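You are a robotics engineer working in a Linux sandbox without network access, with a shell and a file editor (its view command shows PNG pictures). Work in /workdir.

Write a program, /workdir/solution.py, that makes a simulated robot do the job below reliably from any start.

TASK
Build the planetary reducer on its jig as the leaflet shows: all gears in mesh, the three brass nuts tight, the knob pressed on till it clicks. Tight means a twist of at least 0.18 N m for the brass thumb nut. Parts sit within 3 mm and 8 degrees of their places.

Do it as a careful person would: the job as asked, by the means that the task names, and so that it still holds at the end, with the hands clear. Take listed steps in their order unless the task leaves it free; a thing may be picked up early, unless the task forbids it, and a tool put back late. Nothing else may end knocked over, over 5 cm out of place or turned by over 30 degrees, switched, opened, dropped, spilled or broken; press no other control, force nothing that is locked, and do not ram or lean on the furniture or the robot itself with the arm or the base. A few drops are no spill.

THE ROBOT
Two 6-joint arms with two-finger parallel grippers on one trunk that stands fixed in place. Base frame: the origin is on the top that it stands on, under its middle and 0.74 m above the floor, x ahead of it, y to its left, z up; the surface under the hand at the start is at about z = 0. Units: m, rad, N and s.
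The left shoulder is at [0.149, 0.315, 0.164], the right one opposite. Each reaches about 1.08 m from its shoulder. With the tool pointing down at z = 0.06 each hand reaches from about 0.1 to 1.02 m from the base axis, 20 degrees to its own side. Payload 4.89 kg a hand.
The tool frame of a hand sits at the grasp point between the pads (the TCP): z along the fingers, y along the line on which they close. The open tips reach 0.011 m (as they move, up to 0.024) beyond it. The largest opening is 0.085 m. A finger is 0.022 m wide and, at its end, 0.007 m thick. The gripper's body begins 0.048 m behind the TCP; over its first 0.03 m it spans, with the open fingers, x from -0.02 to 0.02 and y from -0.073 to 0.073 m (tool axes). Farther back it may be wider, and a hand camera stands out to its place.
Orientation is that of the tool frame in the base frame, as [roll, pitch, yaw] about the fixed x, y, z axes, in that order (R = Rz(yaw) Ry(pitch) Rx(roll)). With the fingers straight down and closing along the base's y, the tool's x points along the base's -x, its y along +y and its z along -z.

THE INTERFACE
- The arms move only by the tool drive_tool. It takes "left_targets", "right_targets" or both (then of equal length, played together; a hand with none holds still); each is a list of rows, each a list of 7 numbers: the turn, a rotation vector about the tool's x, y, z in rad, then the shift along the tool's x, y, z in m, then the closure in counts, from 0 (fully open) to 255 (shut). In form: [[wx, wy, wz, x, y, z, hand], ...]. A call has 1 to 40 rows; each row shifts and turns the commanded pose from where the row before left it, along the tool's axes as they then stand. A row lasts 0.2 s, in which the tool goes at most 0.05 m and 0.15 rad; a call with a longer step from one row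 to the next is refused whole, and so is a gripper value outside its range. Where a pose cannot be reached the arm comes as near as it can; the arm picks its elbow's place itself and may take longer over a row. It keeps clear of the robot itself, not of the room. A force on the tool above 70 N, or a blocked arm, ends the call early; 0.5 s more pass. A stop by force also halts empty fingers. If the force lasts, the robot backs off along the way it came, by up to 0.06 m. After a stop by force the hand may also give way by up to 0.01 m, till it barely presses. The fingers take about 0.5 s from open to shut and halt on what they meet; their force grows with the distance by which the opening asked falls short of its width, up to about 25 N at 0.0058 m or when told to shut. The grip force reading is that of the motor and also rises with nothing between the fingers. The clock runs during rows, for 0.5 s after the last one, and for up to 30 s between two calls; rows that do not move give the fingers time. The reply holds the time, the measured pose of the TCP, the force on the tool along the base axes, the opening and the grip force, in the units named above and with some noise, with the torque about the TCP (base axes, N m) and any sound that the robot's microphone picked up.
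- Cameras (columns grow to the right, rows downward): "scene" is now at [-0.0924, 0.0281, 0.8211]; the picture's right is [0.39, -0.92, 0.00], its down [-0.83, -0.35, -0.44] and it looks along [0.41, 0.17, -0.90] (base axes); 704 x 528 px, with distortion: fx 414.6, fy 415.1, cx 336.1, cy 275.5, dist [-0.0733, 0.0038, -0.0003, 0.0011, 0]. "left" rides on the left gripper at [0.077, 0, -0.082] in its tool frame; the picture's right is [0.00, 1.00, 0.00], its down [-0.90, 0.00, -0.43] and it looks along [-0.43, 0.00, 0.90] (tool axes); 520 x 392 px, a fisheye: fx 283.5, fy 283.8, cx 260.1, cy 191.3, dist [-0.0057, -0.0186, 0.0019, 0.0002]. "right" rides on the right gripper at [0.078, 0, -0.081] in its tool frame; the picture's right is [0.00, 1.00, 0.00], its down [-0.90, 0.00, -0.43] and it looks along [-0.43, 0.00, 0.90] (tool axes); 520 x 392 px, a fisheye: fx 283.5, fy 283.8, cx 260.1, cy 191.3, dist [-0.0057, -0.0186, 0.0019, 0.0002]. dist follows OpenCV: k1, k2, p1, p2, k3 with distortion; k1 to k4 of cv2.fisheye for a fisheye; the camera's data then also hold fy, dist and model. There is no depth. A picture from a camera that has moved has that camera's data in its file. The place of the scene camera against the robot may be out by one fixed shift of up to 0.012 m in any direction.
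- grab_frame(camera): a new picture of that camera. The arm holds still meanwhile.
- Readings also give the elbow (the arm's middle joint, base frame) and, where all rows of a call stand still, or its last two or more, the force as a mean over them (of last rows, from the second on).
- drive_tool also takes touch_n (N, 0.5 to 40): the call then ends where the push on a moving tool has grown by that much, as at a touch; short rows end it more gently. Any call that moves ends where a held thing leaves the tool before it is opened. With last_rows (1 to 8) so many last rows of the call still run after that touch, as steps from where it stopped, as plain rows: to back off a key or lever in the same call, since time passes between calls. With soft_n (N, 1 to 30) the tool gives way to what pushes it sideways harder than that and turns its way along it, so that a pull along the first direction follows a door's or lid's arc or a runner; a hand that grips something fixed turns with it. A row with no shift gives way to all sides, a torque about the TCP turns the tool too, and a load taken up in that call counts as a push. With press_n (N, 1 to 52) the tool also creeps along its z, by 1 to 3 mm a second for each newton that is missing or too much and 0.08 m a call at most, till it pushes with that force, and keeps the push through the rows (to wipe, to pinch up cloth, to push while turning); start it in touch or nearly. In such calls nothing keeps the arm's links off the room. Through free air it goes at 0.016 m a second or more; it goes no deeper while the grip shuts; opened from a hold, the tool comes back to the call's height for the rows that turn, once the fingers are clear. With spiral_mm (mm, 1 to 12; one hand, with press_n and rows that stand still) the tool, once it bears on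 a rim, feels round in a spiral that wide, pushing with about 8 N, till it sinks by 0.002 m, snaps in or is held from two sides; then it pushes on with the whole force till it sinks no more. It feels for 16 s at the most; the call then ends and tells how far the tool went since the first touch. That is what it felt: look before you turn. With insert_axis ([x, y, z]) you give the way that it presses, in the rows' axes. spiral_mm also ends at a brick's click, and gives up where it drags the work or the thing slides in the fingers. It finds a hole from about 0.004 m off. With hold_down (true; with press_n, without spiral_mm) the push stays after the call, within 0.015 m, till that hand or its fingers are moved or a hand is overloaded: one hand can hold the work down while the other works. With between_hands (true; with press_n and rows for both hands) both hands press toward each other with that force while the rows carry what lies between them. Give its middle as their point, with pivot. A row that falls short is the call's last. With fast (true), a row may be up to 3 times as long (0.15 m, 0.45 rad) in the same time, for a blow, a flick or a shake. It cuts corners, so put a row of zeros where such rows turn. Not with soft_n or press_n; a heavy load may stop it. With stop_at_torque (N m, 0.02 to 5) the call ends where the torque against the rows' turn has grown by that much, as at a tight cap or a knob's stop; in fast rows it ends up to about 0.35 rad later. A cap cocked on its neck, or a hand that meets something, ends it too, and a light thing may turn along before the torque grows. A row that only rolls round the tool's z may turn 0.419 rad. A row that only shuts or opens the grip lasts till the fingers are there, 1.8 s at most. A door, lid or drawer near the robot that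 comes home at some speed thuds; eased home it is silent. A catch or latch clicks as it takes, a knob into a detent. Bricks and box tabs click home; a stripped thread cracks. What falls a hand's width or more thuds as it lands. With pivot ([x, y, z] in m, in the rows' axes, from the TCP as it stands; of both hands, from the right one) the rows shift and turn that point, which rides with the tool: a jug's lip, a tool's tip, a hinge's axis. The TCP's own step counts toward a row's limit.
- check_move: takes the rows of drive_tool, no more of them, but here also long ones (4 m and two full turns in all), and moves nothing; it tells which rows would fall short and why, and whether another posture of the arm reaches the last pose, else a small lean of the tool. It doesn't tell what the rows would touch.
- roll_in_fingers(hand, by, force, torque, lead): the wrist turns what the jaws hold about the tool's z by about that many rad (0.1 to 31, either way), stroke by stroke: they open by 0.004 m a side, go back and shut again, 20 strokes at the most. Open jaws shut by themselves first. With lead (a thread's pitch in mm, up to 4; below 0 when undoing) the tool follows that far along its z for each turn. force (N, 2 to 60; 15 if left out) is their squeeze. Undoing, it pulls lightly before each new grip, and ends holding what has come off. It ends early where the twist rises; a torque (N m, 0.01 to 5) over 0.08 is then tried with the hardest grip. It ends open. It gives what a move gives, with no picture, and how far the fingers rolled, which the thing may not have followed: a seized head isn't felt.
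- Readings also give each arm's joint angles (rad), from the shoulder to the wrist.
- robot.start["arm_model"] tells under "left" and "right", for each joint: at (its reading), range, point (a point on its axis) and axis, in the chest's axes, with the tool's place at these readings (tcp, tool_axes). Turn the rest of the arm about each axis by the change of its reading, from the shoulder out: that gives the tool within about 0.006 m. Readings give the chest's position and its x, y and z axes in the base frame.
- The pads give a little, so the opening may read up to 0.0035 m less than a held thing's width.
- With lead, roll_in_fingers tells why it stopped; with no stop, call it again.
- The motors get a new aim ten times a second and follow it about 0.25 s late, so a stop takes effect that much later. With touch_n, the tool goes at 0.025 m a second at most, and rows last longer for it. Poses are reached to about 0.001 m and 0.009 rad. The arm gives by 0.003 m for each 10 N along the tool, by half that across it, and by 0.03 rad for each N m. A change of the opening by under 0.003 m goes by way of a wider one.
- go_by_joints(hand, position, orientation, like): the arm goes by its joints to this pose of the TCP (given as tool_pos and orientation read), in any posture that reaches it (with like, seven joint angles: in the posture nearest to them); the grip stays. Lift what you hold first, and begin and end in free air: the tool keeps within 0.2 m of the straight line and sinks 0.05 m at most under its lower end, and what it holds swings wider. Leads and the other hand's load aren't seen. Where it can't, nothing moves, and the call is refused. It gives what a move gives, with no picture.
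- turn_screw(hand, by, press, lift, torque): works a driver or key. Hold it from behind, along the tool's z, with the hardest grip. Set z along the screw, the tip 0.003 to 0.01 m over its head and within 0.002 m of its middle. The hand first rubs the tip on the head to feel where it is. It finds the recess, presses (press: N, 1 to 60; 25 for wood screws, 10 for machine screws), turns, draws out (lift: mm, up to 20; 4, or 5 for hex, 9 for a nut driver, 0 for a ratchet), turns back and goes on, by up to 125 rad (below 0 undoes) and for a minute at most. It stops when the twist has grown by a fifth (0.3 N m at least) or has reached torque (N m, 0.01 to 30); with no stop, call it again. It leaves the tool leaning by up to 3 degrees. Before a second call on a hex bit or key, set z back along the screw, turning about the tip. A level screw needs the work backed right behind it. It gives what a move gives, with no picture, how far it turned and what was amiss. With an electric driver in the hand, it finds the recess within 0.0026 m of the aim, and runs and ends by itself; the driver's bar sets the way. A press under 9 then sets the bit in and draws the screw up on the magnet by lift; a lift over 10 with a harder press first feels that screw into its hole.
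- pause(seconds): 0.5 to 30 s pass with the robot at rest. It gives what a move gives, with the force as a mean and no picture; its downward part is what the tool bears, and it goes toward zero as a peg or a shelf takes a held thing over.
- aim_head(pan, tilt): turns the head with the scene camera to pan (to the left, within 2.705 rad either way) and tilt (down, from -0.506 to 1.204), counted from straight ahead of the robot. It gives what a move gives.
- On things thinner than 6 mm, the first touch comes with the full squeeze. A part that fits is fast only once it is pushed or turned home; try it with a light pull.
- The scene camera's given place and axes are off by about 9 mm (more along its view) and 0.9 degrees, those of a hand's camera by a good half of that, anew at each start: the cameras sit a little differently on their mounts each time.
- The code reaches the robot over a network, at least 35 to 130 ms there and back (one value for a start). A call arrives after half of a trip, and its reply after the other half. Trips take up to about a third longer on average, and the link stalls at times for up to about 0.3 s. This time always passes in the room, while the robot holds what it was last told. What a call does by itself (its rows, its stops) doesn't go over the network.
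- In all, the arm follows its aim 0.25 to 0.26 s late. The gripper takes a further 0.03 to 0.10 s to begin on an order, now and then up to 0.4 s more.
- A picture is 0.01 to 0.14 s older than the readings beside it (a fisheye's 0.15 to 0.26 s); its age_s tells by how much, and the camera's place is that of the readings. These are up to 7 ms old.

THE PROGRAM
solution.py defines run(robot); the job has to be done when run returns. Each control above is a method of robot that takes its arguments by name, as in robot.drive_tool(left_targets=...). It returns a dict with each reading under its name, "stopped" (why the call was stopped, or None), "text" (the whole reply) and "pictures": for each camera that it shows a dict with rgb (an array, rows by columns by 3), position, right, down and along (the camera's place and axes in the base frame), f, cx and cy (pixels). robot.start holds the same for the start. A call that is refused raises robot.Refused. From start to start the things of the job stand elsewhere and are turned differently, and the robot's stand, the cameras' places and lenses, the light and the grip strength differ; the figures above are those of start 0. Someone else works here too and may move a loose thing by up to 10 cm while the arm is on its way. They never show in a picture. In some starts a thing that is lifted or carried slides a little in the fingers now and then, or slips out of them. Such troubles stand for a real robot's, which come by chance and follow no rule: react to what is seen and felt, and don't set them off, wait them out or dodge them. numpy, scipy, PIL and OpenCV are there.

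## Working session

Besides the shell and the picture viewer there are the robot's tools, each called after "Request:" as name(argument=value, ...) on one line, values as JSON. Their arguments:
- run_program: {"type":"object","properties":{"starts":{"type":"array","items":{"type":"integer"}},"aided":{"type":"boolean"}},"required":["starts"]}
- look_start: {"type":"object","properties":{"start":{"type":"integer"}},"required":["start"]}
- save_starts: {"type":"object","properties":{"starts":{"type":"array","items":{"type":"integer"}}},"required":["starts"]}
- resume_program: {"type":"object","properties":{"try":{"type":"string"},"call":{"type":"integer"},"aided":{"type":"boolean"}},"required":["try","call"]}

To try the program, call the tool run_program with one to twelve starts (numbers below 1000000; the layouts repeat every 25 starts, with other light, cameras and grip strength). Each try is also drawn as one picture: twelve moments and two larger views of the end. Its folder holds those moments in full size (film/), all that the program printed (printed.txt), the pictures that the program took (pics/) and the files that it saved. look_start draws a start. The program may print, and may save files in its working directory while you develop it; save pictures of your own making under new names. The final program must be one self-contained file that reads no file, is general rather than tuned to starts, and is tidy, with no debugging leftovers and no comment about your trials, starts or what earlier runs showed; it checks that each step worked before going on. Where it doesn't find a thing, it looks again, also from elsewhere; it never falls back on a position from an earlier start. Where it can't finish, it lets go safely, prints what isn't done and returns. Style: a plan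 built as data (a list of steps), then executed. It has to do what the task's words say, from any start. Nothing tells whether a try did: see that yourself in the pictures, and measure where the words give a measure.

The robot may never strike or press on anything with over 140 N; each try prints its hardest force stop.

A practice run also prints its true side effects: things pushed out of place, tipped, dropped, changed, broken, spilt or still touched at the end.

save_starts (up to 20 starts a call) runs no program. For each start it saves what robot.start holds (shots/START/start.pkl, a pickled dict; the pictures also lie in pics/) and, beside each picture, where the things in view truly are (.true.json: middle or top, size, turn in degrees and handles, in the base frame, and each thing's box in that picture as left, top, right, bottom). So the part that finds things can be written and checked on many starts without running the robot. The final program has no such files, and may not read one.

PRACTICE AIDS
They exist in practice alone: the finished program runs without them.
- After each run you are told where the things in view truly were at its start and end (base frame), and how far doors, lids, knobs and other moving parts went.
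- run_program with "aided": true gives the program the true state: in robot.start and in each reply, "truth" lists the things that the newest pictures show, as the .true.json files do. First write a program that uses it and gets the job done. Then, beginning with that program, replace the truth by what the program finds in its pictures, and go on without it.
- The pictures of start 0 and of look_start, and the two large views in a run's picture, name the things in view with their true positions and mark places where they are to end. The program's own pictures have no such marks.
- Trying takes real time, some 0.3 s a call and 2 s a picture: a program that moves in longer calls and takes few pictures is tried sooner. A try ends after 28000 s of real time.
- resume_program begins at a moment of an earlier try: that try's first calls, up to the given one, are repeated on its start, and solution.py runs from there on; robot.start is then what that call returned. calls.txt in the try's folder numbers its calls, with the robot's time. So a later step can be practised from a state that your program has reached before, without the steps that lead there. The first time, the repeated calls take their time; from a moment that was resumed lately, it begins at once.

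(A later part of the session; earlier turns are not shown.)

```bash
cd /workdir; cat dev/src/0_head.py dev/src/1_shapes.py dev/src/2_vision.py
```

```text
"""Builds the planetary reducer on its jig, in the leaflet's order.

The hand cameras survey the bench and are calibrated on the jig.  Every part is
located by fitting its outline to a close picture, measured again in the fingers
and put in under force guard.  Its height and a last picture show whether it sits.
Units are m, rad and N; places are in the base frame unless a name says otherwise.
"""
from collections import namedtuple
from dataclasses import dataclass
from itertools import islice

import cv2
import numpy as np
from scipy.optimize import least_squares
from scipy.spatial.transform import Rotation

TAU = 2 * np.pi
UP = np.array([0.0, 0.0, 1.0])


class Trouble(Exception):
    """Something did not go as planned; the step may be tried again."""


class Blocked(Trouble):
    """A move has no clear way, or was stopped on it."""


class Missing(Trouble):
    """A thing was not found, wherever the cameras looked."""


class Stuck(Trouble):
    """The part in the fingers does not come free."""


class Slipped(Trouble):
    """The part is no longer in the fingers."""


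# ---------------------------------------------------------------- geometry

def wrap(angle, period=TAU):
    return (angle + period / 2) % period - period / 2


def heading(angle):
    """Level unit vector, or vectors, at this angle from the base's x."""
    angle = np.asarray(angle, float)
    return np.stack([np.cos(angle), np.sin(angle), np.zeros_like(angle)], -1)


def turned(vector):
    return Rotation.from_rotvec(vector).as_matrix()


def tipped(tilt, toward):
    """Upright axes, tilted toward a heading."""
    return turned(tilt * heading(toward + TAU / 4))


def pointing_down(yaw, lean=0.0):
    """Tool axes with the camera looking toward yaw and the fingers leaning that way."""
    return turned(yaw * UP) @ turned([0, -lean, 0]) @ np.diag([-1.0, 1.0, -1.0])


def norm(vectors):
    return np.linalg.norm(vectors, axis=-1)


@dataclass
class Pose:
    """A place p and axes R."""
    p: np.ndarray
    R: np.ndarray

    @staticmethod
    def level(x, y, z, yaw=0.0):
        return Pose(np.array([x, y, z], float), turned(yaw * UP))

    @property
    def yaw(self):
        return np.arctan2(self.R[1, 0], self.R[0, 0])

    @property
    def tilt(self):
        return np.arccos(np.clip(self.R[2, 2], -1, 1))

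    def __matmul__(self, other):
        return Pose(self.p + self.R @ other.p, self.R @ other.R)

    def inverse(self):
        return Pose(-self.R.T @ self.p, self.R.T)

    def apply(self, points):
        return np.asarray(points) @ self.R.T + self.p

    def shifted(self, by):
        return Pose(self.p + by, self.R)

    def at_height(self, z):
        return self.shifted((z - self.p[2]) * UP)

    def spun(self, angle, about=None):
        """Turned about the upright line through a point, or through its own place."""
        about = self.p if about is None else about
        spin = turned(angle * UP)
        return Pose(about + spin @ (self.p - about), spin @ self.R)


def line(start, end, step=0.03, turn=0.13):
    """Evenly spaced poses on the straight way to end, without start."""
    spin = Rotation.from_matrix(start.R.T @ end.R).as_rotvec()
    count = int(np.ceil(max(norm(end.p - start.p) / step, norm(spin) / turn, 1e-9)))
    return [Pose(start.p + (end.p - start.p) * s, start.R @ turned(spin * s))
            for s in np.arange(1, count + 1) / count]


# ---------------------------------------------------------------- the kit

STUD_RADIUS, PIN_RADIUS = 0.052, 0.024
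STUD_TOP, JIG_TOP = 0.085, 0.014
MAT = 0.002  # the bench's mat hides this much of what stands on it
JIG_MIDDLE, JIG_HALF = np.array([0.0039, 0.0]), np.array([0.066, 0.068])
THIRDS = np.arange(3) * TAU / 3
TOOTH, RING_TOOTH = TAU / 12, TAU / 36
CHAMFER = 0.0013  # a gear's teeth reach their full length this far above its underside


def resampled(polygon, spacing=0.0008):
    closed = np.vstack([polygon, polygon[:1]])
    run = np.concatenate([[0], np.cumsum(norm(np.diff(closed, axis=0)))])
    at = np.linspace(0, run[-1], int(run[-1] / spacing), endpoint=False)
    return np.stack([np.interp(at, run, closed[:, i]) for i in (0, 1)], -1)


def circle(radius, centre=(0, 0)):
    return np.asarray(centre)[:2] + radius * heading(np.linspace(0, TAU, 180, endpoint=False))[:, :2]


def toothed(count, flank):
    """Outline with a tooth along x; flank lists (radius, half width) from root to tip."""
    side = [(r, half / r) for r, half in flank]
    tooth = [(r, -a) for r, a in side] + side[::-1]
    return np.array([r * heading(a + k * TAU / count)[:2] for k in range(count) for r, a in tooth])


def rounded_plate(middle, half, radius):
    corners = middle + np.array([[1, 1], [-1, 1], [-1, -1], [1, -1]]) * (half - radius)
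    return np.vstack([circle(radius, corner)[45 * k:45 * k + 45] for k, corner in enumerate(corners)])


def eared():
    """The round outline with three ears, one along x, that housing, rings and cover share."""
    end = [STUD_RADIUS, 0] + 0.008 * heading(np.linspace(-1.38, 1.38, 25))[:, :2]
    third = np.vstack([end, 0.044 * heading(np.linspace(0.225, TAU / 3 - 0.225, 60))[:, :2]])
    return np.vstack([third @ turned(a * UP)[:2, :2].T for a in THIRDS])


class Shape:
    """A solid of upright prisms (bottom, top, outline, holes) and the edges it shows.

    posts are round prisms (centre, radius, bottom, top).
    period is the turn after which the solid looks the same; 0 for a round one.
    """
    CELL = 0.00025

    def __init__(self, prisms, posts=(), period=0.0):
        prisms = list(prisms) + [(z0, z1, circle(r, c), []) for c, r, z0, z1 in posts]
        self.period, self.drums = period, []
        self.height = max(prism[1] for prism in prisms)
        self.radius = max(norm(prism[2]).max() for prism in prisms)
        self.middle = int(self.radius / self.CELL) + 4
        size = (2 * self.middle + 1,) * 2
        self.floor, self.roof = np.full(size, np.inf), np.full(size, -np.inf)
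        rims = []
        for z0, z1, outline, holes in prisms:
            radii = norm(outline - outline.mean(0))
            if np.ptp(radii) < 1e-6:
                self.drums.append((np.append(outline.mean(0), 0), radii[0], z0, z1))
            contours = [outline] + [hole[::-1] for hole in holes]
            cells = [np.round((c / self.CELL + self.middle) * 16).astype(np.int32) for c in contours]
            inside = cv2.fillPoly(np.zeros(size, np.uint8), cells, 1, shift=4) > 0
            self.floor[inside] = np.minimum(self.floor[inside], z0)
            self.roof[inside] = np.maximum(self.roof[inside], z1)
            for contour in contours:
                points = resampled(contour, 0.0006 + self.radius / 80)
                along = np.roll(points, -1, 0) - np.roll(points, 1, 0)
                along /= norm(along)[:, None]
                for z, other in ((z1, z0), (z0, z1)):
                    rims.append(np.column_stack([points, np.full(len(points), z), along,
                                                 np.full(len(points), other - z)]))
        rims = np.vstack(rims)
        beside = rims[:, :3] + np.column_stack([0.0006 * rims[:, 4], -0.0006 * rims[:, 3], 0.01 * rims[:, 5]])
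        floor, roof = self.column(beside)
        self.rims = rims[(beside[:, 2] < floor) | (beside[:, 2] > roof)]

    def underside(self, axes):
        """The height of its lowest point over its origin, when it lies with these axes."""
        return (self.rims[:, :3] @ axes[2]).min()

    def top_near(self, point):
        """The highest rim that shut fingertips meet over this point."""
        return self.rims[norm(self.rims[:, :2] - point[:2]) < 0.016, 2].max()

    def column(self, points):
        """The solid's lowest and highest level at these points (here and below in its own frame)."""
        cells = np.clip(np.round(points[..., :2] / self.CELL).astype(int) + self.middle, 0, 2 * self.middle)
        return self.floor[cells[..., 1], cells[..., 0]], self.roof[cells[..., 1], cells[..., 0]]

    def gaps(self, points):
        """How far the points are from the solid."""
        walls, z = self.rims[self.rims[:, 5] < 0][::2], points[..., 2]
        aside = norm(points[..., None, :2] - walls[:, :2])
        beyond = np.abs(z[..., None] - walls[:, 2] - walls[:, 5] / 2) + walls[:, 5] / 2
        floor, roof = self.column(points)
        return np.minimum(np.hypot(aside, np.maximum(beyond, 0)).min(-1), np.maximum(z - roof, floor - z))

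    def covers(self, points, eye):
        """Which points the solid hides from the eye."""
        rays = (eye - points) / norm(eye - points)[:, None]
        depth = np.where(rays[:, 2] > 0, self.height - points[:, 2], points[:, 2])
        reach = np.clip(depth / (np.abs(rays[:, 2]) + 1e-6), 0, 2 * self.radius + self.height)
        shares = np.linspace(0.01, 1, 12 + int(self.height / 0.003))[:, None, None]
        way = points + shares * rays * reach[:, None]
        floor, roof = self.column(way)
        return ((floor + 1e-5 < way[..., 2]) & (way[..., 2] < roof - 1e-5)).any(0)

    def edges(self, eye):
        """Points and directions of the edges seen from the eye, and which are outlines."""
        points, wall = self.rims[:, :3], self.rims[:, 5]
        along = np.column_stack([self.rims[:, 3:5], np.zeros(len(wall))])
        outward = np.cross(along, UP)
        rays = eye - points
        wall_seen = (outward * rays).sum(1) * np.abs(wall) / (rays * rays).sum(1)
        outline = (wall_seen < 0) == (wall * rays[:, 2] < 0)
        keep = outline | (wall_seen > 0.014)
        found = [(points[keep], along[keep], outward[keep], outline[keep])]
        for centre, radius, z0, z1 in self.drums:
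            across = np.cross(eye - centre, UP)
            across /= norm(across) + 1e-9
            axis = centre + np.arange(z0 + 0.001, z1 - 0.001, 0.001)[:, None] * UP
            ones = np.ones((len(axis), 1))
            found += [(axis + radius * out, ones * UP, ones * out, ones[:, 0] > 0) for out in (across, -across)]
        points, along, outward, outline = (np.concatenate(column) for column in zip(*found))
        seen = ~self.covers(points + 0.0004 * outward, eye)
        return points[seen], along[seen], outline[seen]


def make_shapes():
    centre = np.zeros(3)
    studs, pins = STUD_RADIUS * heading(THIRDS), PIN_RADIUS * heading(THIRDS)
    ear_holes = [circle(0.0033, stud) for stud in studs]
    teeth = toothed(12, [(0.0099, 0.00185), (0.0116, 0.00155), (0.0133, 0.0008)])
    gaps = toothed(36, [(0.0345, 0.00223), (0.038, 0.00076)]) @ turned(RING_TOOTH / 2 * UP)[:2, :2]

    def carrier(disc, below):
        top = disc + 0.0052
        posts = [(pin, 0.0039, top, top + 0.0098) for pin in pins] + [(centre, 0.0026, top, top + 0.006)]
        return Shape([(disc, top, circle(0.0292), []), (0, disc, below, [])], posts, TAU / 3)

    return {
        "jig": Shape([(0, JIG_TOP, rounded_plate(JIG_MIDDLE, JIG_HALF, 0.008), [circle(0.012)])],
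                     [(stud, 0.0027, JIG_TOP, STUD_TOP) for stud in studs], TAU),
        "housing": Shape([(0, 0.017, eared(), ear_holes + [circle(0.037)]), (0, 0.005, circle(0.04), [circle(0.0104)]),
                          (0, 0.0102, circle(0.0209), [circle(0.0163)])], period=TAU / 3),
        "ring": Shape([(0, 0.019, eared(), ear_holes + [gaps])], period=TAU / 3),
        "cover": Shape([(0, 0.008, eared(), ear_holes + [circle(0.0055)])], period=TAU / 3),
        "bearing": Shape([(0, 0.013, circle(0.016), [circle(0.0075)]),
                          (-0.00001, 0.01301, circle(0.0134), [circle(0.0101)])]),
        "planet": Shape([(CHAMFER, 0.012, teeth, [circle(0.0041)])], period=TOOTH),
        "sun": Shape([(CHAMFER, 0.012, teeth, [])],
                     [(centre, 0.005, 0.012, 0.023), (centre, 0.0039, 0.023, 0.0322)], TOOTH),
        "output carrier": carrier(0.022, circle(0.0074)),
        "middle carrier": carrier(0.0138, teeth),
        "nut": Shape([(0.0058, 0.0153, circle(0.0128), [circle(0.0031)]), (0, 0.0058, circle(0.006), [])]),
        "knob": Shape([(0.001, 0.016, circle(0.01455), [])]),
    }


SHAPES = make_shapes()
# ---------------------------------------------------------------- pictures

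def in_sight(eye, points, balls, margin=0.0):
    """Which points no ball hides from the eye; margin widens the balls by that angle."""
    rays, centres = points - eye, balls[:, :3] - eye
    length = norm(rays)[:, None]
    ahead = np.clip(rays @ centres.T / length, 0, None)
    miss = (centres * centres).sum(1) - ahead ** 2 - (balls[:, 3] + margin * ahead) ** 2
    return ~((miss < 0) & (ahead < length) & (norm(centres) > 0.06)).any(1)


class View:
    """A hand camera's picture.  mount corrects the camera's given place (shift, turn)."""

    def __init__(self, picture, mount, tool, balls):
        self.picture, self.tool, self.balls = picture, tool, balls
        self.rgb = picture["rgb"].astype(np.float32)
        self.tone = cv2.GaussianBlur(np.sqrt(self.rgb + 6), (0, 0), 0.6)
        axes = np.array([picture["right"], picture["down"], picture["along"]], float).T
        self.given = Pose(np.array(picture["position"], float), Rotation.from_matrix(axes).as_matrix())
        self.set_mount(mount)

    def set_mount(self, mount):
        self.camera = self.given @ Pose(mount[:3], turned(mount[3:]))

    def project(self, points):
        local = (points - self.camera.p) @ self.camera.R
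        off_axis = norm(local[..., :2]) + 1e-12
        angle = np.arctan2(off_axis, local[..., 2])
        bent = angle * np.polyval([*self.picture["dist"][::-1], 1], np.minimum(angle, 1.3) ** 2)
        focal = np.array([self.picture["f"], self.picture["fy"]])
        return local[..., :2] * (bent / off_axis)[..., None] * focal + [self.picture["cx"], self.picture["cy"]]

    def shows(self, points, margin=0.0):
        """Which points lie within the picture and are not behind the robot."""
        pixels = self.project(points)
        size = np.array(self.rgb.shape[1::-1])
        seen = (((pixels > 4) & (pixels < size - 5)).all(-1)
                & (norm(pixels - size / 2) < 0.54 * size[0]))
        seen[seen] = in_sight(self.camera.p, points[seen], self.balls, margin)
        return seen

    def sample(self, image, pixels):
        pixels = pixels.astype(np.float32)
        return cv2.remap(image, pixels[..., 0], pixels[..., 1], cv2.INTER_LINEAR)

    def contrast(self, pixels, normals):
        """How sharply the colour changes across an edge at these pixels."""
        return norm(self.sample(self.tone, pixels + 0.75 * normals)
                    - self.sample(self.tone, pixels - 0.75 * normals))

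    def edges(self, shape, pose, screens=()):
        """The shape's visible edge points (own frame), their pixels, normals and outline flags.

        screens are (shape, pose) pairs that may stand in the way.
        """
        points, along, outline = shape.edges(pose.inverse().apply(self.camera.p))
        points += np.maximum(MAT - pose.apply(points)[:, 2:], 0) * pose.R[2]
        placed = pose.apply(points)
        seen = self.shows(placed)
        for screen, at in screens:
            into = at.inverse()
            seen &= ~screen.covers(into.apply(placed), into.apply(self.camera.p))
        pixels = self.project(placed[seen])
        ahead = self.project(pose.apply(points[seen] + 0.0002 * along[seen])) - pixels
        normals = ahead[:, ::-1] * [1, -1] / (norm(ahead)[:, None] + 1e-12)
        return points[seen], pixels, normals, outline[seen]

    def trace(self, shape, pose, span, screens=()):
        """For each visible edge point, the sharpest edge within span pixels and its weight."""
        points, pixels, normals, outline = self.edges(shape, pose, screens)
        if len(points) < 12:
            raise Trouble("the part is hidden from the camera")
        offsets = np.arange(-span - 0.5, span + 0.51, 0.5)
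        sharp = self.contrast(pixels[:, None] + offsets[:, None] * normals[:, None], normals[:, None])
        before, peak, after = sharp[:, :-2], sharp[:, 1:-1], sharp[:, 2:]
        merit = np.where((peak >= before) & (peak > after), peak, 0) * np.exp(-(offsets[1:-1] / span) ** 2)
        best = np.arange(len(points)), merit.argmax(1)
        bend = np.minimum(before[best] - 2 * peak[best] + after[best], -1e-6)
        offset = offsets[1:-1][best[1]] + np.clip(0.25 * (before[best] - after[best]) / bend, -0.25, 0.25)
        weight = np.clip((peak[best] - FAINT_EDGE) / FAINT_EDGE, 0, 1) * (merit[best] > 0)
        return Trace(points, pixels + offset[:, None] * normals, normals, offset, weight, outline)


FAINT_EDGE = 0.2
Trace = namedtuple("Trace", "points pixels normals offset weight outline")
Fit = namedtuple("Fit", "pose support")


def spins(shape, pose, turn=None):
    """The pose turned about the shape's own axis, in small steps up to turn either way."""
    turn = shape.period / 2 if turn is None else turn
    count = 1 + 2 * int(np.ceil(turn * shape.radius / 0.0013))
    return [pose @ Pose.level(0, 0, 0, angle) for angle in np.linspace(-turn, turn, count)]


def search(view, shape, trials, span, screens=()):
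    """The trial pose and level shift within span that put the shape's outline on edges."""
    step = 1.3 * norm(trials[0].p - view.camera.p) / view.picture["f"]
    grid = np.arange(-np.ceil(span / step), np.ceil(span / step) + 1) * step
    shifts = np.array([(x, y, 0) for x in grid for y in grid])
    best, best_score = trials[0], -1
    for trial in trials:
        points, _, normals, outline = view.edges(shape, trial, screens)
        pick = np.flatnonzero(outline)[::1 + outline.sum() // 150]
        if len(pick) < 12:
            continue
        sharp = view.contrast(view.project(trial.apply(points[pick]) + shifts[:, None]), normals[pick])
        scores = (sharp / (sharp + 4 * FAINT_EDGE)).mean(1)
        if scores.max() > best_score:
            best, best_score = trial.shifted(shifts[scores.argmax()]), scores.max()
    return best


def fit(views, shape, pose, freedom, screens=(), mount=None, spans=(3, 2, 1.5, 1.5)):
    """Refines a pose on the edges in the views.

    freedom is how far it is likely off: three shifts and three turns, in the base's axes.
    With mount, that camera correction is refined too, in place.
    """
    scale = np.concatenate([freedom, np.zeros(6) if mount is None else [0.01] * 3 + [0.015] * 3])
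    free = scale > 0
    first_mount = None if mount is None else mount.copy()

    def settle(values):
        change = np.zeros(12)
        change[free] = values * scale[free]
        if mount is not None:
            mount[:] = first_mount + change[6:]
            for view in views:
                view.set_mount(mount)
        return Pose(pose.p + change[:3], turned(change[3:6]) @ pose.R)

    def misses(values):
        placed = settle(values)
        gaps = [((view.project(placed.apply(t.points)) - t.pixels) * t.normals).sum(1)
                for view, t in zip(views, traces)]
        gaps = np.concatenate(gaps)
        return np.concatenate([trust * np.sign(gaps) * np.sqrt(np.log1p((gaps / 0.5) ** 2)), values])

    values = np.zeros(free.sum())
    for span in spans:
        placed = settle(values)
        traces = [view.trace(shape, placed, span, screens) for view in views]
        trust = 0.5 * np.sqrt(np.concatenate([t.weight * np.where(t.outline, 1, 0.4) for t in traces]))
        values = least_squares(misses, values, max_nfev=10, ftol=1e-4).x
    placed = settle(values)
    return Fit(placed, min(support(view, shape, placed, screens) for view in views))


def likeliest(fits):
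    return max(fits, key=lambda fit: fit.support)


def support(view, shape, pose, screens=()):
    """The share of the shape's outline that the picture bears out."""
    trace = view.trace(shape, pose, 1.5, screens)
    return np.mean((trace.weight * (np.abs(trace.offset) < 0.9))[trace.outline])


ON_BENCH = np.array([0.003, 0.003, 0, 0, 0, 0.1])
TOPPLED = np.array([0.003, 0.003, 0.0005, 0.05, 0.05, 0.1])
# The tilts, in degrees, at which a kind comes to rest when it falls over.
RESTS = {"output carrier": (43,), "middle carrier": (40,), "nut": (40,)}


def resting(shape, middle, axes):
    """The pose of a shape that lies on the bench with these axes and its middle over a place."""
    return Pose(middle - axes[:, 2] * shape.height / 2, axes).at_height(-shape.underside(axes))


def recognise(view, kind, middle, span, screens):
    """The best fit of a kind that stands or lies on the bench within span of a place."""
    shape = SHAPES[kind]
    try:
        start = search(view, shape, spins(shape, Pose.level(*middle[:2], 0)), span, screens)
        fits = [fit([view], shape, start, ON_BENCH, screens)]
        for tilt in np.radians(RESTS.get(kind, ()) if fits[0].support < 0.8 else ()):
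            trials = [resting(shape, middle, tipped(tilt, toward)) for toward in np.arange(36) * TAU / 36]
            start = search(view, shape, trials, span, screens)
            start = search(view, shape, spins(shape, start), 0.002, screens)
            fits.append(fit([view], shape, start, TOPPLED, screens, spans=(4, 3, 2, 1.5)))
    except Trouble:
        return Fit(None, 0.0)
    return likeliest(fits)


def refit(view, kind, trials, span, freedom, screens):
    """The best fit of a kind within span of one of the trial poses."""
    try:
        return fit([view], SHAPES[kind], search(view, SHAPES[kind], trials, span, screens), freedom, screens)
    except Trouble:
        return Fit(trials[0], 0.0)


# ---------------------------------------------------------------- a part that lies anyhow

VOXEL = np.array([0.0015, 0.0015, 0.0025])
EDGE_WAYS = 6
ANYHOW = np.array([0.003, 0.003, 0.003, 0.15, 0.15, 0.15])
REVERSIBLE = ("ring", "cover", "bearing", "planet", "knob")


def edge_way(normals):
    """The numbers of the directions nearest to these normals in a picture."""
    return np.round(np.arctan2(normals[:, 1], normals[:, 0]) * EDGE_WAYS / np.pi).astype(int) % EDGE_WAYS


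def strange_edges(view, things):
    """For each direction, a picture of the edges that the (shape, pose) things do not explain, spread out a little."""
    slopes = np.stack(np.gradient(view.tone, axis=(1, 0)), -1)
    sharp = np.array([1.5 * norm(slopes @ heading(way * np.pi / EDGE_WAYS)[:2]) for way in range(EDGE_WAYS)])
    edges = np.clip(sharp / FAINT_EDGE / 3, 0, 1) * (sharp > 0.9 * sharp.max(0))
    explained = np.zeros(edges.shape, np.uint8)
    for thing in things:
        _, pixels, normals, _ = view.edges(*thing, [other for other in things if other is not thing])
        columns, rows = np.round(pixels).astype(int).T
        for turn in (-1, 0, 1):
            explained[(edge_way(normals) + turn) % EDGE_WAYS, rows, columns] = 1
    spread = cv2.getStructuringElement(cv2.MORPH_ELLIPSE, (5, 5))
    edges = [edge * (1 - 0.7 * cv2.dilate(known, spread)) for edge, known in zip(edges, explained)]
    return [(255 * cv2.GaussianBlur(cv2.dilate(edge, spread), (0, 0), 0.8)).astype(np.uint8) for edge in edges]


def attitudes(kind):
    """Axes that cover all the ways in which a kind can lie."""
    shape = SHAPES[kind]
    step = 0.25 if shape.radius < 0.025 else 0.18
    for tilt in np.arange(0, TAU / 4 + step / 2 if kind in REVERSIBLE else np.pi + step / 2, step):
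        for toward in np.linspace(0, TAU, 1 + int(TAU * abs(np.sin(tilt)) / step), endpoint=False):
            for spin in (0, TOOTH / 2) if shape.period == TOOTH else (0,):
                yield tipped(tilt, toward) @ turned(spin * UP)


def buried(points, things):
    """Which points are well below the top of one of the things."""
    under = np.zeros(points.shape[:-1], bool)
    for shape, pose in things:
        local = pose.inverse().apply(points)
        under |= local[..., 2] < shape.column(local)[1] - 0.003
    return under


def vote(views, kind, low, high, things):
    """Rough poses, the likeliest first, for a kind whose middle is in the box from low to high.

    The pictures' edges are cast into the box; each attitude's edge points then add up what they meet there.
    """
    shape = SHAPES[kind]
    middle = shape.height / 2 * UP
    size, rim = (np.ceil(span / VOXEL).astype(int) for span in (high - low, np.hypot(shape.radius, middle[2])))
    pictures = [strange_edges(view, things) for view in views]
    volumes = np.zeros((len(views), EDGE_WAYS, *(size + 2 * rim)[::-1]), np.uint8)
    for level in range(volumes.shape[2]):
        rows, columns = np.indices(volumes.shape[3:])
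        points = low + (np.dstack([columns, rows, 0 * rows + level]) - rim) * VOXEL
        free = ~buried(points, things) & (points[..., 2] > -VOXEL[2])
        for view, edges, volume in zip(views, pictures, volumes):
            pixels = view.project(points)
            volume[:, level] = [free * view.sample(edge, pixels) for edge in edges]
    found, centre = [], (low + high) / 2
    for axes in attitudes(kind):
        score = np.zeros(size[::-1], np.uint16)
        for view, volume in zip(views, volumes):
            points, along, outline = shape.edges((view.camera.p - centre) @ axes + middle)
            weights = np.cumsum(np.where(outline, 1, 0.4))
            pick = np.searchsorted(weights, np.linspace(0, weights[-1], 50, endpoint=False))
            points, along = (points[pick] - middle) @ axes.T, along[pick] @ axes.T
            ahead = view.project(centre + points + 0.0002 * along) - view.project(centre + points)
            for (x, y, z), way in zip(np.round(points / VOXEL).astype(int) + rim, edge_way(ahead[:, ::-1] * [1, -1])):
                score += volume[way, z:z + size[2], y:y + size[1], x:x + size[0]]
        place = low + VOXEL * np.unravel_index(score.argmax(), score.shape)[::-1]
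        found.append(Fit(Pose(place - axes @ middle, axes), score.max()))
    return [found.pose for found in sorted(found, key=lambda found: found.support, reverse=True)]


def locate(views, kind, low, high, things):
    """The best fit, in all views at once, of a kind that lies among the things with its middle in a box."""
    shape, tried, fits = SHAPES[kind], [], [Fit(None, 0.0)]
    middle = shape.height / 2 * UP
    alike = [pose.apply(middle) for other, pose in things if other is shape]
    for pose in vote(views, kind, low, high, things):
        if len(tried) > 11 or fits[-1].support > 0.74:
            break
        if sum(norm(pose.p - other.p) < 0.006 and pose.R[:, 2] @ other.R[:, 2] > 0.92 for other in tried) > 1:
            continue
        tried.append(pose)
        try:
            for spans in ((5, 4, 3), (3, 2, 1.5, 1.5)):
                pose = max(spins(shape, pose)[::1 + (spans[0] > 3)],
                           key=lambda pose: sum(view.trace(shape, pose, 3).weight.mean() for view in views))
                pose, backing = fit(views, shape, pose, ANYHOW, things, spans=spans)
        except Trouble:
            continue
        rims = pose.apply(shape.rims[:, :3])
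        note("candidate", backing, pose.p, pose.R[:, 2], buried(rims, things).mean())  # DEV
        if (buried(rims, things).mean() < 0.15 and rims[:, 2].min() > -0.003
                and all(norm(pose.apply(middle) - other) > 0.01 for other in alike)):
            fits.append(Fit(pose, backing))
    return likeliest(fits)
```

```bash
cd /workdir; cat dev/src/3_robot.py dev/src/3a_spotting.py
```

```text
# ---------------------------------------------------------------- the robot's body

OPEN = 0.0853
CAMERA_IN_TOOL = np.array([0.078, 0.0, -0.081])
CAMERA_PITCH = 0.443
SHOULDER_Z, UPPER_ARM, FOREARM = 0.164, 0.425, 0.392
SIDE_OFFSET, WRIST_LINK, HAND_LENGTH = 0.134, 0.1, 0.242


def tip_reach(width):
    """How far the fingertips stand beyond the TCP at this opening."""
    link = 0.05715
    return 0.0243 - link + np.sqrt(link ** 2 - (width / 2 - 0.0059) ** 2)


def hand_balls(width):
    """Balls (x, y, z, radius; tool frame) that fill the fingers, gripper and camera."""
    pad, tip = width / 2, tip_reach(width)
    finger = [(x, pad + 0.0035, tip - 0.0035, 0.0035) for x in (-0.008, 0, 0.008)]
    finger += [(x, pad + 0.007, tip - back, 0.007)
               for x in (-0.0045, 0.0045) for back in (0.013, 0.024, 0.035)]
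    finger += [(x, pad + 0.013, tip - 0.049, 0.012) for x in (-0.007, 0.007)]
    finger += [(0, pad + 0.025, tip - 0.060, 0.0135), (0, 0.045 + width / 6, -0.064, 0.0145)]
    finger += [(x, 0.021, -0.062, 0.014) for x in (-0.007, 0.007)]
    body = [(0, 0, -0.066, 0.018), (0, 0, -0.100, 0.04), (0, 0, -0.135, 0.04),
            (0.050, 0, -0.112, 0.018), (0.086, 0, -0.100, 0.023)]
    return np.array(finger + [(x, -y, z, r) for x, y, z, r in finger] + body)


# The hand as the robot's own guard takes it, whatever the opening.
GUARDED_HAND = np.array([(0, y, 0.003, 0.012) for y in (-0.044, 0.044)] + [(0, y, -0.056, 0.024) for y in (-0.061, 0.061)]
                        + [(0, 0, -0.062, 0.037), (0, 0, -0.095, 0.052), (0.081, 0, -0.102, 0.018)])


def headroom(balls):
    """How high the lowest of the balls is over the bench; the large ones count as lower."""
    return (balls[..., 2] - balls[..., 3] - 0.012 * (balls[..., 3] > 0.015)).min(-1)


def hand_at(tool, width):
    balls = hand_balls(width)
    return np.column_stack([tool.apply(balls[:, :3]), balls[:, 3]])


def rod_balls(start, end, radius, count):
    """A row of balls for each pair of end points."""
    shares = np.linspace(0, 1, count)[:, None]
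    centres = np.asarray(start)[..., None, :] * (1 - shares) + np.asarray(end)[..., None, :] * shares
    return np.concatenate([centres, np.full(centres.shape[:-1] + (1,), radius)], -1)


def ball_gaps(some, others):
    """For each of some balls, its gap to the nearest of the others."""
    a, b = some[..., :3], others[..., :3]
    squares = ((a * a).sum(-1)[..., :, None] + (b * b).sum(-1)[..., None, :]
               - 2 * a @ np.swapaxes(b, -1, -2))
    return (np.sqrt(np.maximum(squares, 0)) - others[..., None, :, 3]).min(-1) - some[..., 3]


class Chain:
    """Kinematics of one arm, in the posture it starts in; the left mirrors the right."""

    def __init__(self, model):
        self.base = np.array([*model["point"][0][:2], 0.0])
        self.mirror = np.array([1.0, np.sign(model["axis"][0][2]), 1.0])
        self.low, self.high = np.delete(np.array(model["range"]), 2, axis=0).T

    def _links(self, q):
        ahead, side = heading(q[:, 0]), heading(q[:, 0] + TAU / 4)

        def in_plane(angle):
            return ahead * np.sin(angle)[:, None] + UP * np.cos(angle)[:, None]

        pitch = q[:, 1] + q[:, 2] - q[:, 3]
        link = in_plane(pitch + TAU / 4)
        z = -in_plane(pitch) * np.sin(q[:, 4:5]) + side * np.cos(q[:, 4:5])
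        x = -link * np.cos(q[:, 5:]) - np.cross(z, link) * np.sin(q[:, 5:])
        shoulder = np.zeros_like(ahead) + SHOULDER_Z * UP
        elbow = shoulder + UPPER_ARM * in_plane(q[:, 1])
        wrist = elbow + FOREARM * in_plane(q[:, 1] + q[:, 2])
        points = [self.base + v * self.mirror for v in (shoulder, elbow, wrist)]
        return points + [v * self.mirror for v in (side, link, x, z)]

    def forward(self, q):
        """TCP places and axes for rows of joint angles."""
        _, _, wrist, side, link, x, z = self._links(q)
        places = wrist + SIDE_OFFSET * side + WRIST_LINK * link + HAND_LENGTH * z
        return places, np.stack([x, np.cross(z, x), z], -1)

    def poses(self, q):
        return [Pose(p, R) for p, R in zip(*self.forward(q))]

    def inverse(self, poses, margin=0.05):
        """Rows of joint angles for the poses, or None if one is out of reach or within margin of a limit."""
        x, z = (np.array([pose.R[:, i] for pose in poses]) * self.mirror for i in (0, 2))
        hand = (np.array([pose.p for pose in poses]) - self.base) * self.mirror - HAND_LENGTH * z
        radius = norm(hand[:, :2])
        if radius.min() < SIDE_OFFSET + 0.02:
            return None
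        pan = wrap(np.arctan2(hand[:, 1], hand[:, 0]) - np.arcsin(SIDE_OFFSET / radius))
        ahead, side = heading(pan), heading(pan + TAU / 4)
        link = np.cross(z, side)
        link /= norm(link)[:, None]
        wrist = hand - WRIST_LINK * link
        out, rise = (wrist * ahead).sum(1), wrist[:, 2] - SHOULDER_Z
        bend = (out ** 2 + rise ** 2 - UPPER_ARM ** 2 - FOREARM ** 2) / (2 * UPPER_ARM * FOREARM)
        if bend.max() > np.cos(6 * margin):
            return None
        elbow = np.arccos(np.maximum(bend, -1))
        lift = np.arctan2(out, rise) - np.arctan2(FOREARM * np.sin(elbow), UPPER_ARM + FOREARM * bend)
        pitch = np.arctan2(-link[:, 2], (link * ahead).sum(1))
        roll = np.arctan2(-(x * np.cross(z, link)).sum(1), -(x * link).sum(1))
        q = np.stack([pan, lift, elbow, lift + elbow - pitch, np.arccos((z * side).sum(1)), roll], 1)
        within = (q > self.low + margin).all() and (q < self.high - margin).all()
        return q if within and np.abs(np.diff(q, axis=0)).max(initial=0) < 1 else None

    def admits(self, q):
        """Which rows of q keep to the posture and its limits, with the fingers pointing downward."""
        places, axes = self.forward(q)
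        ahead = ((places - HAND_LENGTH * axes[:, :, 2] - self.base) * self.mirror * heading(q[:, 0])).sum(1)
        within = ((q > self.low + 0.01) & (q < self.high - 0.01)).all(1)
        return within & (ahead > 0.06) & (q[:, 2] > 0.1) & (np.sin(q[:, 4]) > 0.3) & (axes[:, 2, 2] < -0.3)

    def swing(self, start, end):
        """Rows of joint angles from start to end, each one row of the tool's drive apart."""
        places, axes = self.forward(np.linspace(start, end, 20))
        turns = norm(Rotation.from_matrix(np.swapaxes(axes[:-1], 1, 2) @ axes[1:]).as_rotvec())
        rate = max(norm(np.diff(places, axis=0)).max() / 0.04, turns.max() / 0.135)
        return np.linspace(start, end, int(np.ceil(19 * rate)) + 2)

    def climb(self, q, height):
        """Rows from q straight up to a height, or drawing in toward the shoulder where the arm is stretched."""
        pose = self.poses(q[None])[0]
        if pose.p[2] > height - 0.005:
            return q[None]
        for share in (0, 0.04, 0.08, 0.15):
            top = pose.at_height(height).shifted(share * (self.base - pose.p) * [1, 1, 0])
            path = self.inverse(line(pose, top), margin=0.02)
            if path is not None:
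                return np.vstack([q, path])
        return None

    def plain_way(self, start, end, clear_rows):
        """The legs of the lowest clear way up, across and down again, or None.

        clear_rows tells how many rows a path gets along before it comes too near to something.
        """
        for height in (0.0, 0.09, 0.12, 0.15, 0.19, 0.25, 0.33):
            rise, fall = self.climb(start, height), self.climb(end, height)
            if rise is not None and fall is not None:
                legs = [leg for leg in (rise, self.swing(rise[-1], fall[-1]), fall[::-1]) if len(leg) > 1]
                if all(clear_rows(leg) == len(leg) - 1 for leg in legs):
                    return legs
        return None

    def winding_way(self, start, end, clear_rows):
        """The legs of a way found by growing a tree of clear swings from each end, or None."""
        def grow(tree, aim):
            corners = min(tree, key=lambda corners: norm((corners[-1] - aim) / spread))
            path = self.swing(corners[-1], aim)
            count = clear_rows(path)
            if count:
                corners = corners + [path[count]]
                tree.append(corners)
            return corners, count == len(path) - 1

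        chance, spread = np.random.default_rng(0), np.array([0.5, 0.4, 0.5, 0.6, 0.4, 0.8])
        trees = [[start]], [[end]]
        for attempt in range(300):
            order = 1 - 2 * (attempt % 2)
            near, far = trees[::order]
            out, _ = grow(near, near[chance.integers(len(near))][-1] + chance.normal(size=6) * spread * chance.random())
            back, met = grow(far, out[-1])
            if met:
                corners, legs = (out + back[-2::-1])[::order], []
                while len(corners) > 1:
                    for reach in range(len(corners) - 1, 0, -1):
                        leg = self.swing(corners[0], corners[reach])
                        if reach == 1 or clear_rows(leg) == len(leg) - 1:
                            break
                    corners, legs = corners[reach:], legs + [leg]
                return legs
        return None

    def balls(self, q, width):
        """Balls that fill the trunk end, the outer links, the wrist and the hand, for each row of q."""
        shoulder, elbow, wrist, side, link, _, z = self._links(q)
        bend = wrist + SIDE_OFFSET * side
        inner = [rod_balls(shoulder - 0.16 * UP, shoulder - 0.15 * UP, 0.076, 1),
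                 rod_balls(shoulder - 0.11 * UP, shoulder, 0.062, 4),
                 rod_balls(shoulder + 0.05 * side, shoulder + 0.15 * side, 0.062, 3),
                 rod_balls(shoulder + 0.138 * side, elbow + 0.138 * side, 0.052, 9)]
        outer = [rod_balls(elbow + 0.01 * side, elbow + 0.15 * side, 0.06, 4),
                 rod_balls(elbow + 0.007 * side, wrist + 0.007 * side, 0.042, 10),
                 rod_balls(wrist - 0.01 * side, bend, 0.043, 5)]
        head = [rod_balls(bend - 0.02 * link, bend + WRIST_LINK * link, 0.043, 4),
                rod_balls(bend + WRIST_LINK * link - 0.02 * z, bend + WRIST_LINK * link + 0.08 * z, 0.043, 4)]
        hand = self.carried(q, hand_balls(width))
        return np.concatenate(inner, 1), np.concatenate(outer, 1), np.concatenate(head, 1), hand

    def fence(self, q):
        """The balls round the foot, shoulder and upper arm that the robot's own guard lets nothing into."""
        shoulder, elbow, _, side = self._links(q)[:4]
        return np.concatenate([rod_balls(shoulder - 0.16 * UP, shoulder - 0.127 * UP, 0.1, 2),
                               rod_balls(shoulder - 0.1 * UP, shoulder + 0.02 * UP, 0.079, 4),
                               rod_balls(shoulder + 0.133 * side, shoulder, 0.086, 1),
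                               rod_balls(shoulder + 0.138 * side, elbow + 0.138 * side, 0.078, 12)], 1)

    def carried(self, q, balls):
        """Balls given in the tool frame, as they lie for each row of q."""
        places, axes = self.forward(q)
        centres = places[:, None] + balls[:, :3] @ np.swapaxes(axes, 1, 2)
        return np.concatenate([centres, np.broadcast_to(balls[:, 3:], centres.shape[:2] + (1,))], -1)


MAST = np.concatenate(
    [rod_balls([0, 0, 0.08], [-0.1, 0, 0.8], 0.026, 24), [[-0.15, 0, 0.83, 0.13], [0, 0, 0.03, 0.04]],
     np.column_stack([0.035 * heading(np.arange(12) * TAU / 12) + 0.012 * UP, np.full(12, 0.017)])]
    + [rod_balls([-0.09, y, 0.066], [0.064, y, 0.066], 0.012, 12) for y in (-0.015, 0, 0.015)])
MAST_FENCE = np.array([(0, 0, 0.026, 0.053), (0, 0, 0, 0.053)])


# ---------------------------------------------------------------- spotting parts by colour

# Bounds on the logarithms of red / green, blue / green and green, each against the bench's.
COLOURS = {
    "bench": ((-0.11, 0.085), (-0.11, 0.09), (-1.1, 0.9)),
    "dark": ((0.06, 0.27), (-0.05, 0.25), (-4.0, -0.3)),
    "black": ((0.03, 0.3), (-0.15, 0.3), (-4.0, -0.55)),
    "grey": ((0.09, 0.3), (-0.03, 0.2), (-0.9, 0.9)),
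    "reddish": ((0.17, 1.5), (-0.15, 0.25), (-2.5, 0.9)),
    "orange": ((0.5, 1.5), (-1.2, -0.05), (-2.0, 0.6)),
    "brass": ((0.15, 0.52), (-1.5, -0.3), (-2.0, 0.9)),
    "yellow": ((0.15, 0.45), (-4.0, -0.6), (-0.6, 0.9)),
    "green": ((-2.0, -0.2), (-1.5, -0.08), (-1.5, 0.6)),
}
# Colour, inner and outer radius and height of the face that a kind turns up; large kinds first.
# A sun gear passes for a nut and a toppled carrier for a knob until they are seen from close by.
FACES = {
    "jig": ("dark", 0.016, 0.066, 0.012),
    "cover": ("yellow", 0.007, 0.044, 0.006),
    "housing": ("grey", 0.010, 0.044, 0.015),
    "middle carrier": ("green", 0.005, 0.0295, 0.017),
    "output carrier": ("black", 0.005, 0.0295, 0.025),
    "ring": ("dark", 0.035, 0.044, 0.017),
    "planet": ("orange", 0.005, 0.0125, 0.010),
    "bearing": ("reddish", 0.008, 0.015, 0.011),
    "nut": ("brass", 0.004, 0.013, 0.012),
    "knob": ("black", 0.0, 0.015, 0.015),
}
ALIKE = {"nut": ["sun"], "knob": ["output carrier"]}
SURE = 0.76
CELL = 0.002
CORNER = np.array([-0.12, -0.6])
GRID = np.stack(np.meshgrid(np.arange(-0.12, 0.9, CELL), np.arange(-0.6, 1.1, CELL), [MAT],
                            indexing="ij"), -1)[:, :, 0]


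def face_of(kind):
    return FACES["nut" if kind == "sun" else kind]


def against_bench(view):
    """The picture's colours as COLOURS counts them; the commonest greenish one is the bench's."""
    red, green, blue = np.log(cv2.GaussianBlur(view.rgb, (0, 0), 0.8) + 4).transpose(2, 0, 1)
    colours = np.dstack([red - green, blue - green, green])
    some = colours[::2, ::2].reshape(-1, 3)
    some = some[(some[:, 0] + some[:, 1] < -0.18) & (np.abs(some[:, :2] + 0.17).max(1) < 0.27) & (some[:, 2] > 3.6)]
    if len(some) < 100:
        raise Trouble("the picture shows no bench")
    counts, reds, blues = np.histogram2d(some[:, 0], some[:, 1], bins=36)
    i, j = np.unravel_index(cv2.GaussianBlur(counts, (0, 0), 1).argmax(), counts.shape)
    return colours - np.median(some[norm(some[:, :2] - [reds[i], blues[j]]) < 0.06], axis=0)


def has_colour(colours, name):
    return cv2.inRange(colours, *zip(*COLOURS[name])) > 0


class Plan:
    """A picture laid flat on the bench's grid."""

    def __init__(self, view):
        self.eye = view.camera.p
        reach = 1.2 * self.eye[2]
        first, last = (np.maximum((self.eye[:2] + side - CORNER) / CELL, 0).astype(int) for side in (-reach, reach))
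        self.window = np.s_[first[0]:last[0], first[1]:last[1]]
        self.points = GRID[self.window]
        self.colours = view.sample(against_bench(view), view.project(self.points))
        coarse = view.shows(self.points[1::3, 1::3], 0.02)
        self.seen = cv2.resize(coarse.astype(np.uint8), self.points.shape[1::-1]) > 0
        self.seen &= norm(self.points[..., :2] - self.eye[:2]) < reach
        self.bare = self.seen & has_colour(self.colours, "bench")

    def at_height(self, z):
        """Where the lines of sight to the cells pass this height."""
        return self.points + (self.eye - self.points) * z / self.eye[2]

    def outline(self, centre, radius, height, bottom=0.0):
        """The cells that an upright cylinder hides."""
        mask = np.zeros(self.seen.shape, np.uint8)
        for z in np.linspace(bottom, height, 4):
            scale = self.eye[2] / (self.eye[2] - z)
            cell = (self.eye + scale * (centre - self.eye) - self.points[0, 0]) / CELL
            cv2.circle(mask, (int(16 * cell[1]), int(16 * cell[0])), int(16 * scale * radius / CELL), 1, -1, shift=4)
        return mask > 0

    def share(self, mask, inner, outer):
        """The mask's share of a ring round each cell."""
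        steps = np.arange(-int(outer / CELL), int(outer / CELL) + 1) * CELL
        radii = np.hypot(steps, steps[:, None])
        ring = ((radii >= inner) & (radii <= outer)).astype(np.float32)
        return cv2.filter2D(mask.astype(np.float32), -1, ring / ring.sum(), borderType=cv2.BORDER_CONSTANT)

    def squareness(self, place):
        """How a dark square plate at this place is turned, within a quarter turn."""
        dark = cv2.GaussianBlur(has_colour(self.colours, "dark").astype(np.float32), (0, 0), 2)
        along_x, along_y = np.gradient(dark)
        slopes = (along_x + 1j * along_y)[self.outline(place, 0.09, JIG_TOP) & self.seen]
        return np.angle(np.sum(slopes ** 4)) / 4

    def place_of(self, point, height):
        """Where a thing stands whose face at this height hides this point of the bench."""
        return (point + (self.eye - point) * height / self.eye[2]) * [1, 1, 0]

    def spot(self, kind):
        """Yields the place and merit of what has this kind's face and bare bench around it."""
        colour, inner, outer, height = FACES[kind]
        scale = self.eye[2] / (self.eye[2] - height)
        coloured = has_colour(self.colours, colour) & self.seen
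        face = self.share(coloured, inner * scale, outer * scale - 0.001)
        match = face - 0.6 * self.share(coloured, outer * scale + 0.001, outer * scale + 0.008)
        if kind == "ring":
            match -= 0.6 * self.share(~self.bare, 0, inner * scale - 0.008)
        while match.max() > 0.42:
            cell = np.unravel_index(match.argmax(), match.shape)
            place = self.place_of(self.points[cell], height)
            match[self.outline(place, 1.7 * outer, height, height)] = 0
            body = self.outline(place, SHAPES[kind].radius + 0.002, height)
            rim = self.outline(place, SHAPES[kind].radius + 0.012, height) & ~body
            if self.seen[rim].mean() > 0.5:
                rim &= self.seen
                merit = min(face[cell] + 0.1, 1) * (0.2 + 0.8 * self.bare[rim].mean() - 1.2 * coloured[rim].mean())
                if merit > SURE:
                    self.seen &= ~self.outline(place, outer + 0.002, height)
                    yield place, float(merit)

    def patches(self, kind, cells=None):
        """Yields the place and merit of each patch of its colour, or of these cells, that might be this kind."""
        colour, inner, outer, height = face_of(kind)
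        coloured = (has_colour(self.colours, colour) if cells is None else cells) & self.seen
        coloured = cv2.morphologyEx(coloured.astype(np.uint8), cv2.MORPH_OPEN, np.ones((3, 3)))
        _, labels, sizes, middles = cv2.connectedComponentsWithStats(coloured)
        fill = sizes[:, cv2.CC_STAT_AREA] * CELL ** 2 / (np.pi * (outer ** 2 - inner ** 2))
        for label in np.flatnonzero((fill > 0.3) & (fill < 2.6)):
            near, far = (cv2.dilate((labels == label).astype(np.uint8), np.ones((n, n))) for n in (5, 11))
            around = self.bare[far > near].mean()
            if around > 0.4:
                column, row = np.round(middles[label]).astype(int)
                yield self.place_of(self.points[row, column], height), float(SURE * around * min(fill[label] * 2, 1))
```

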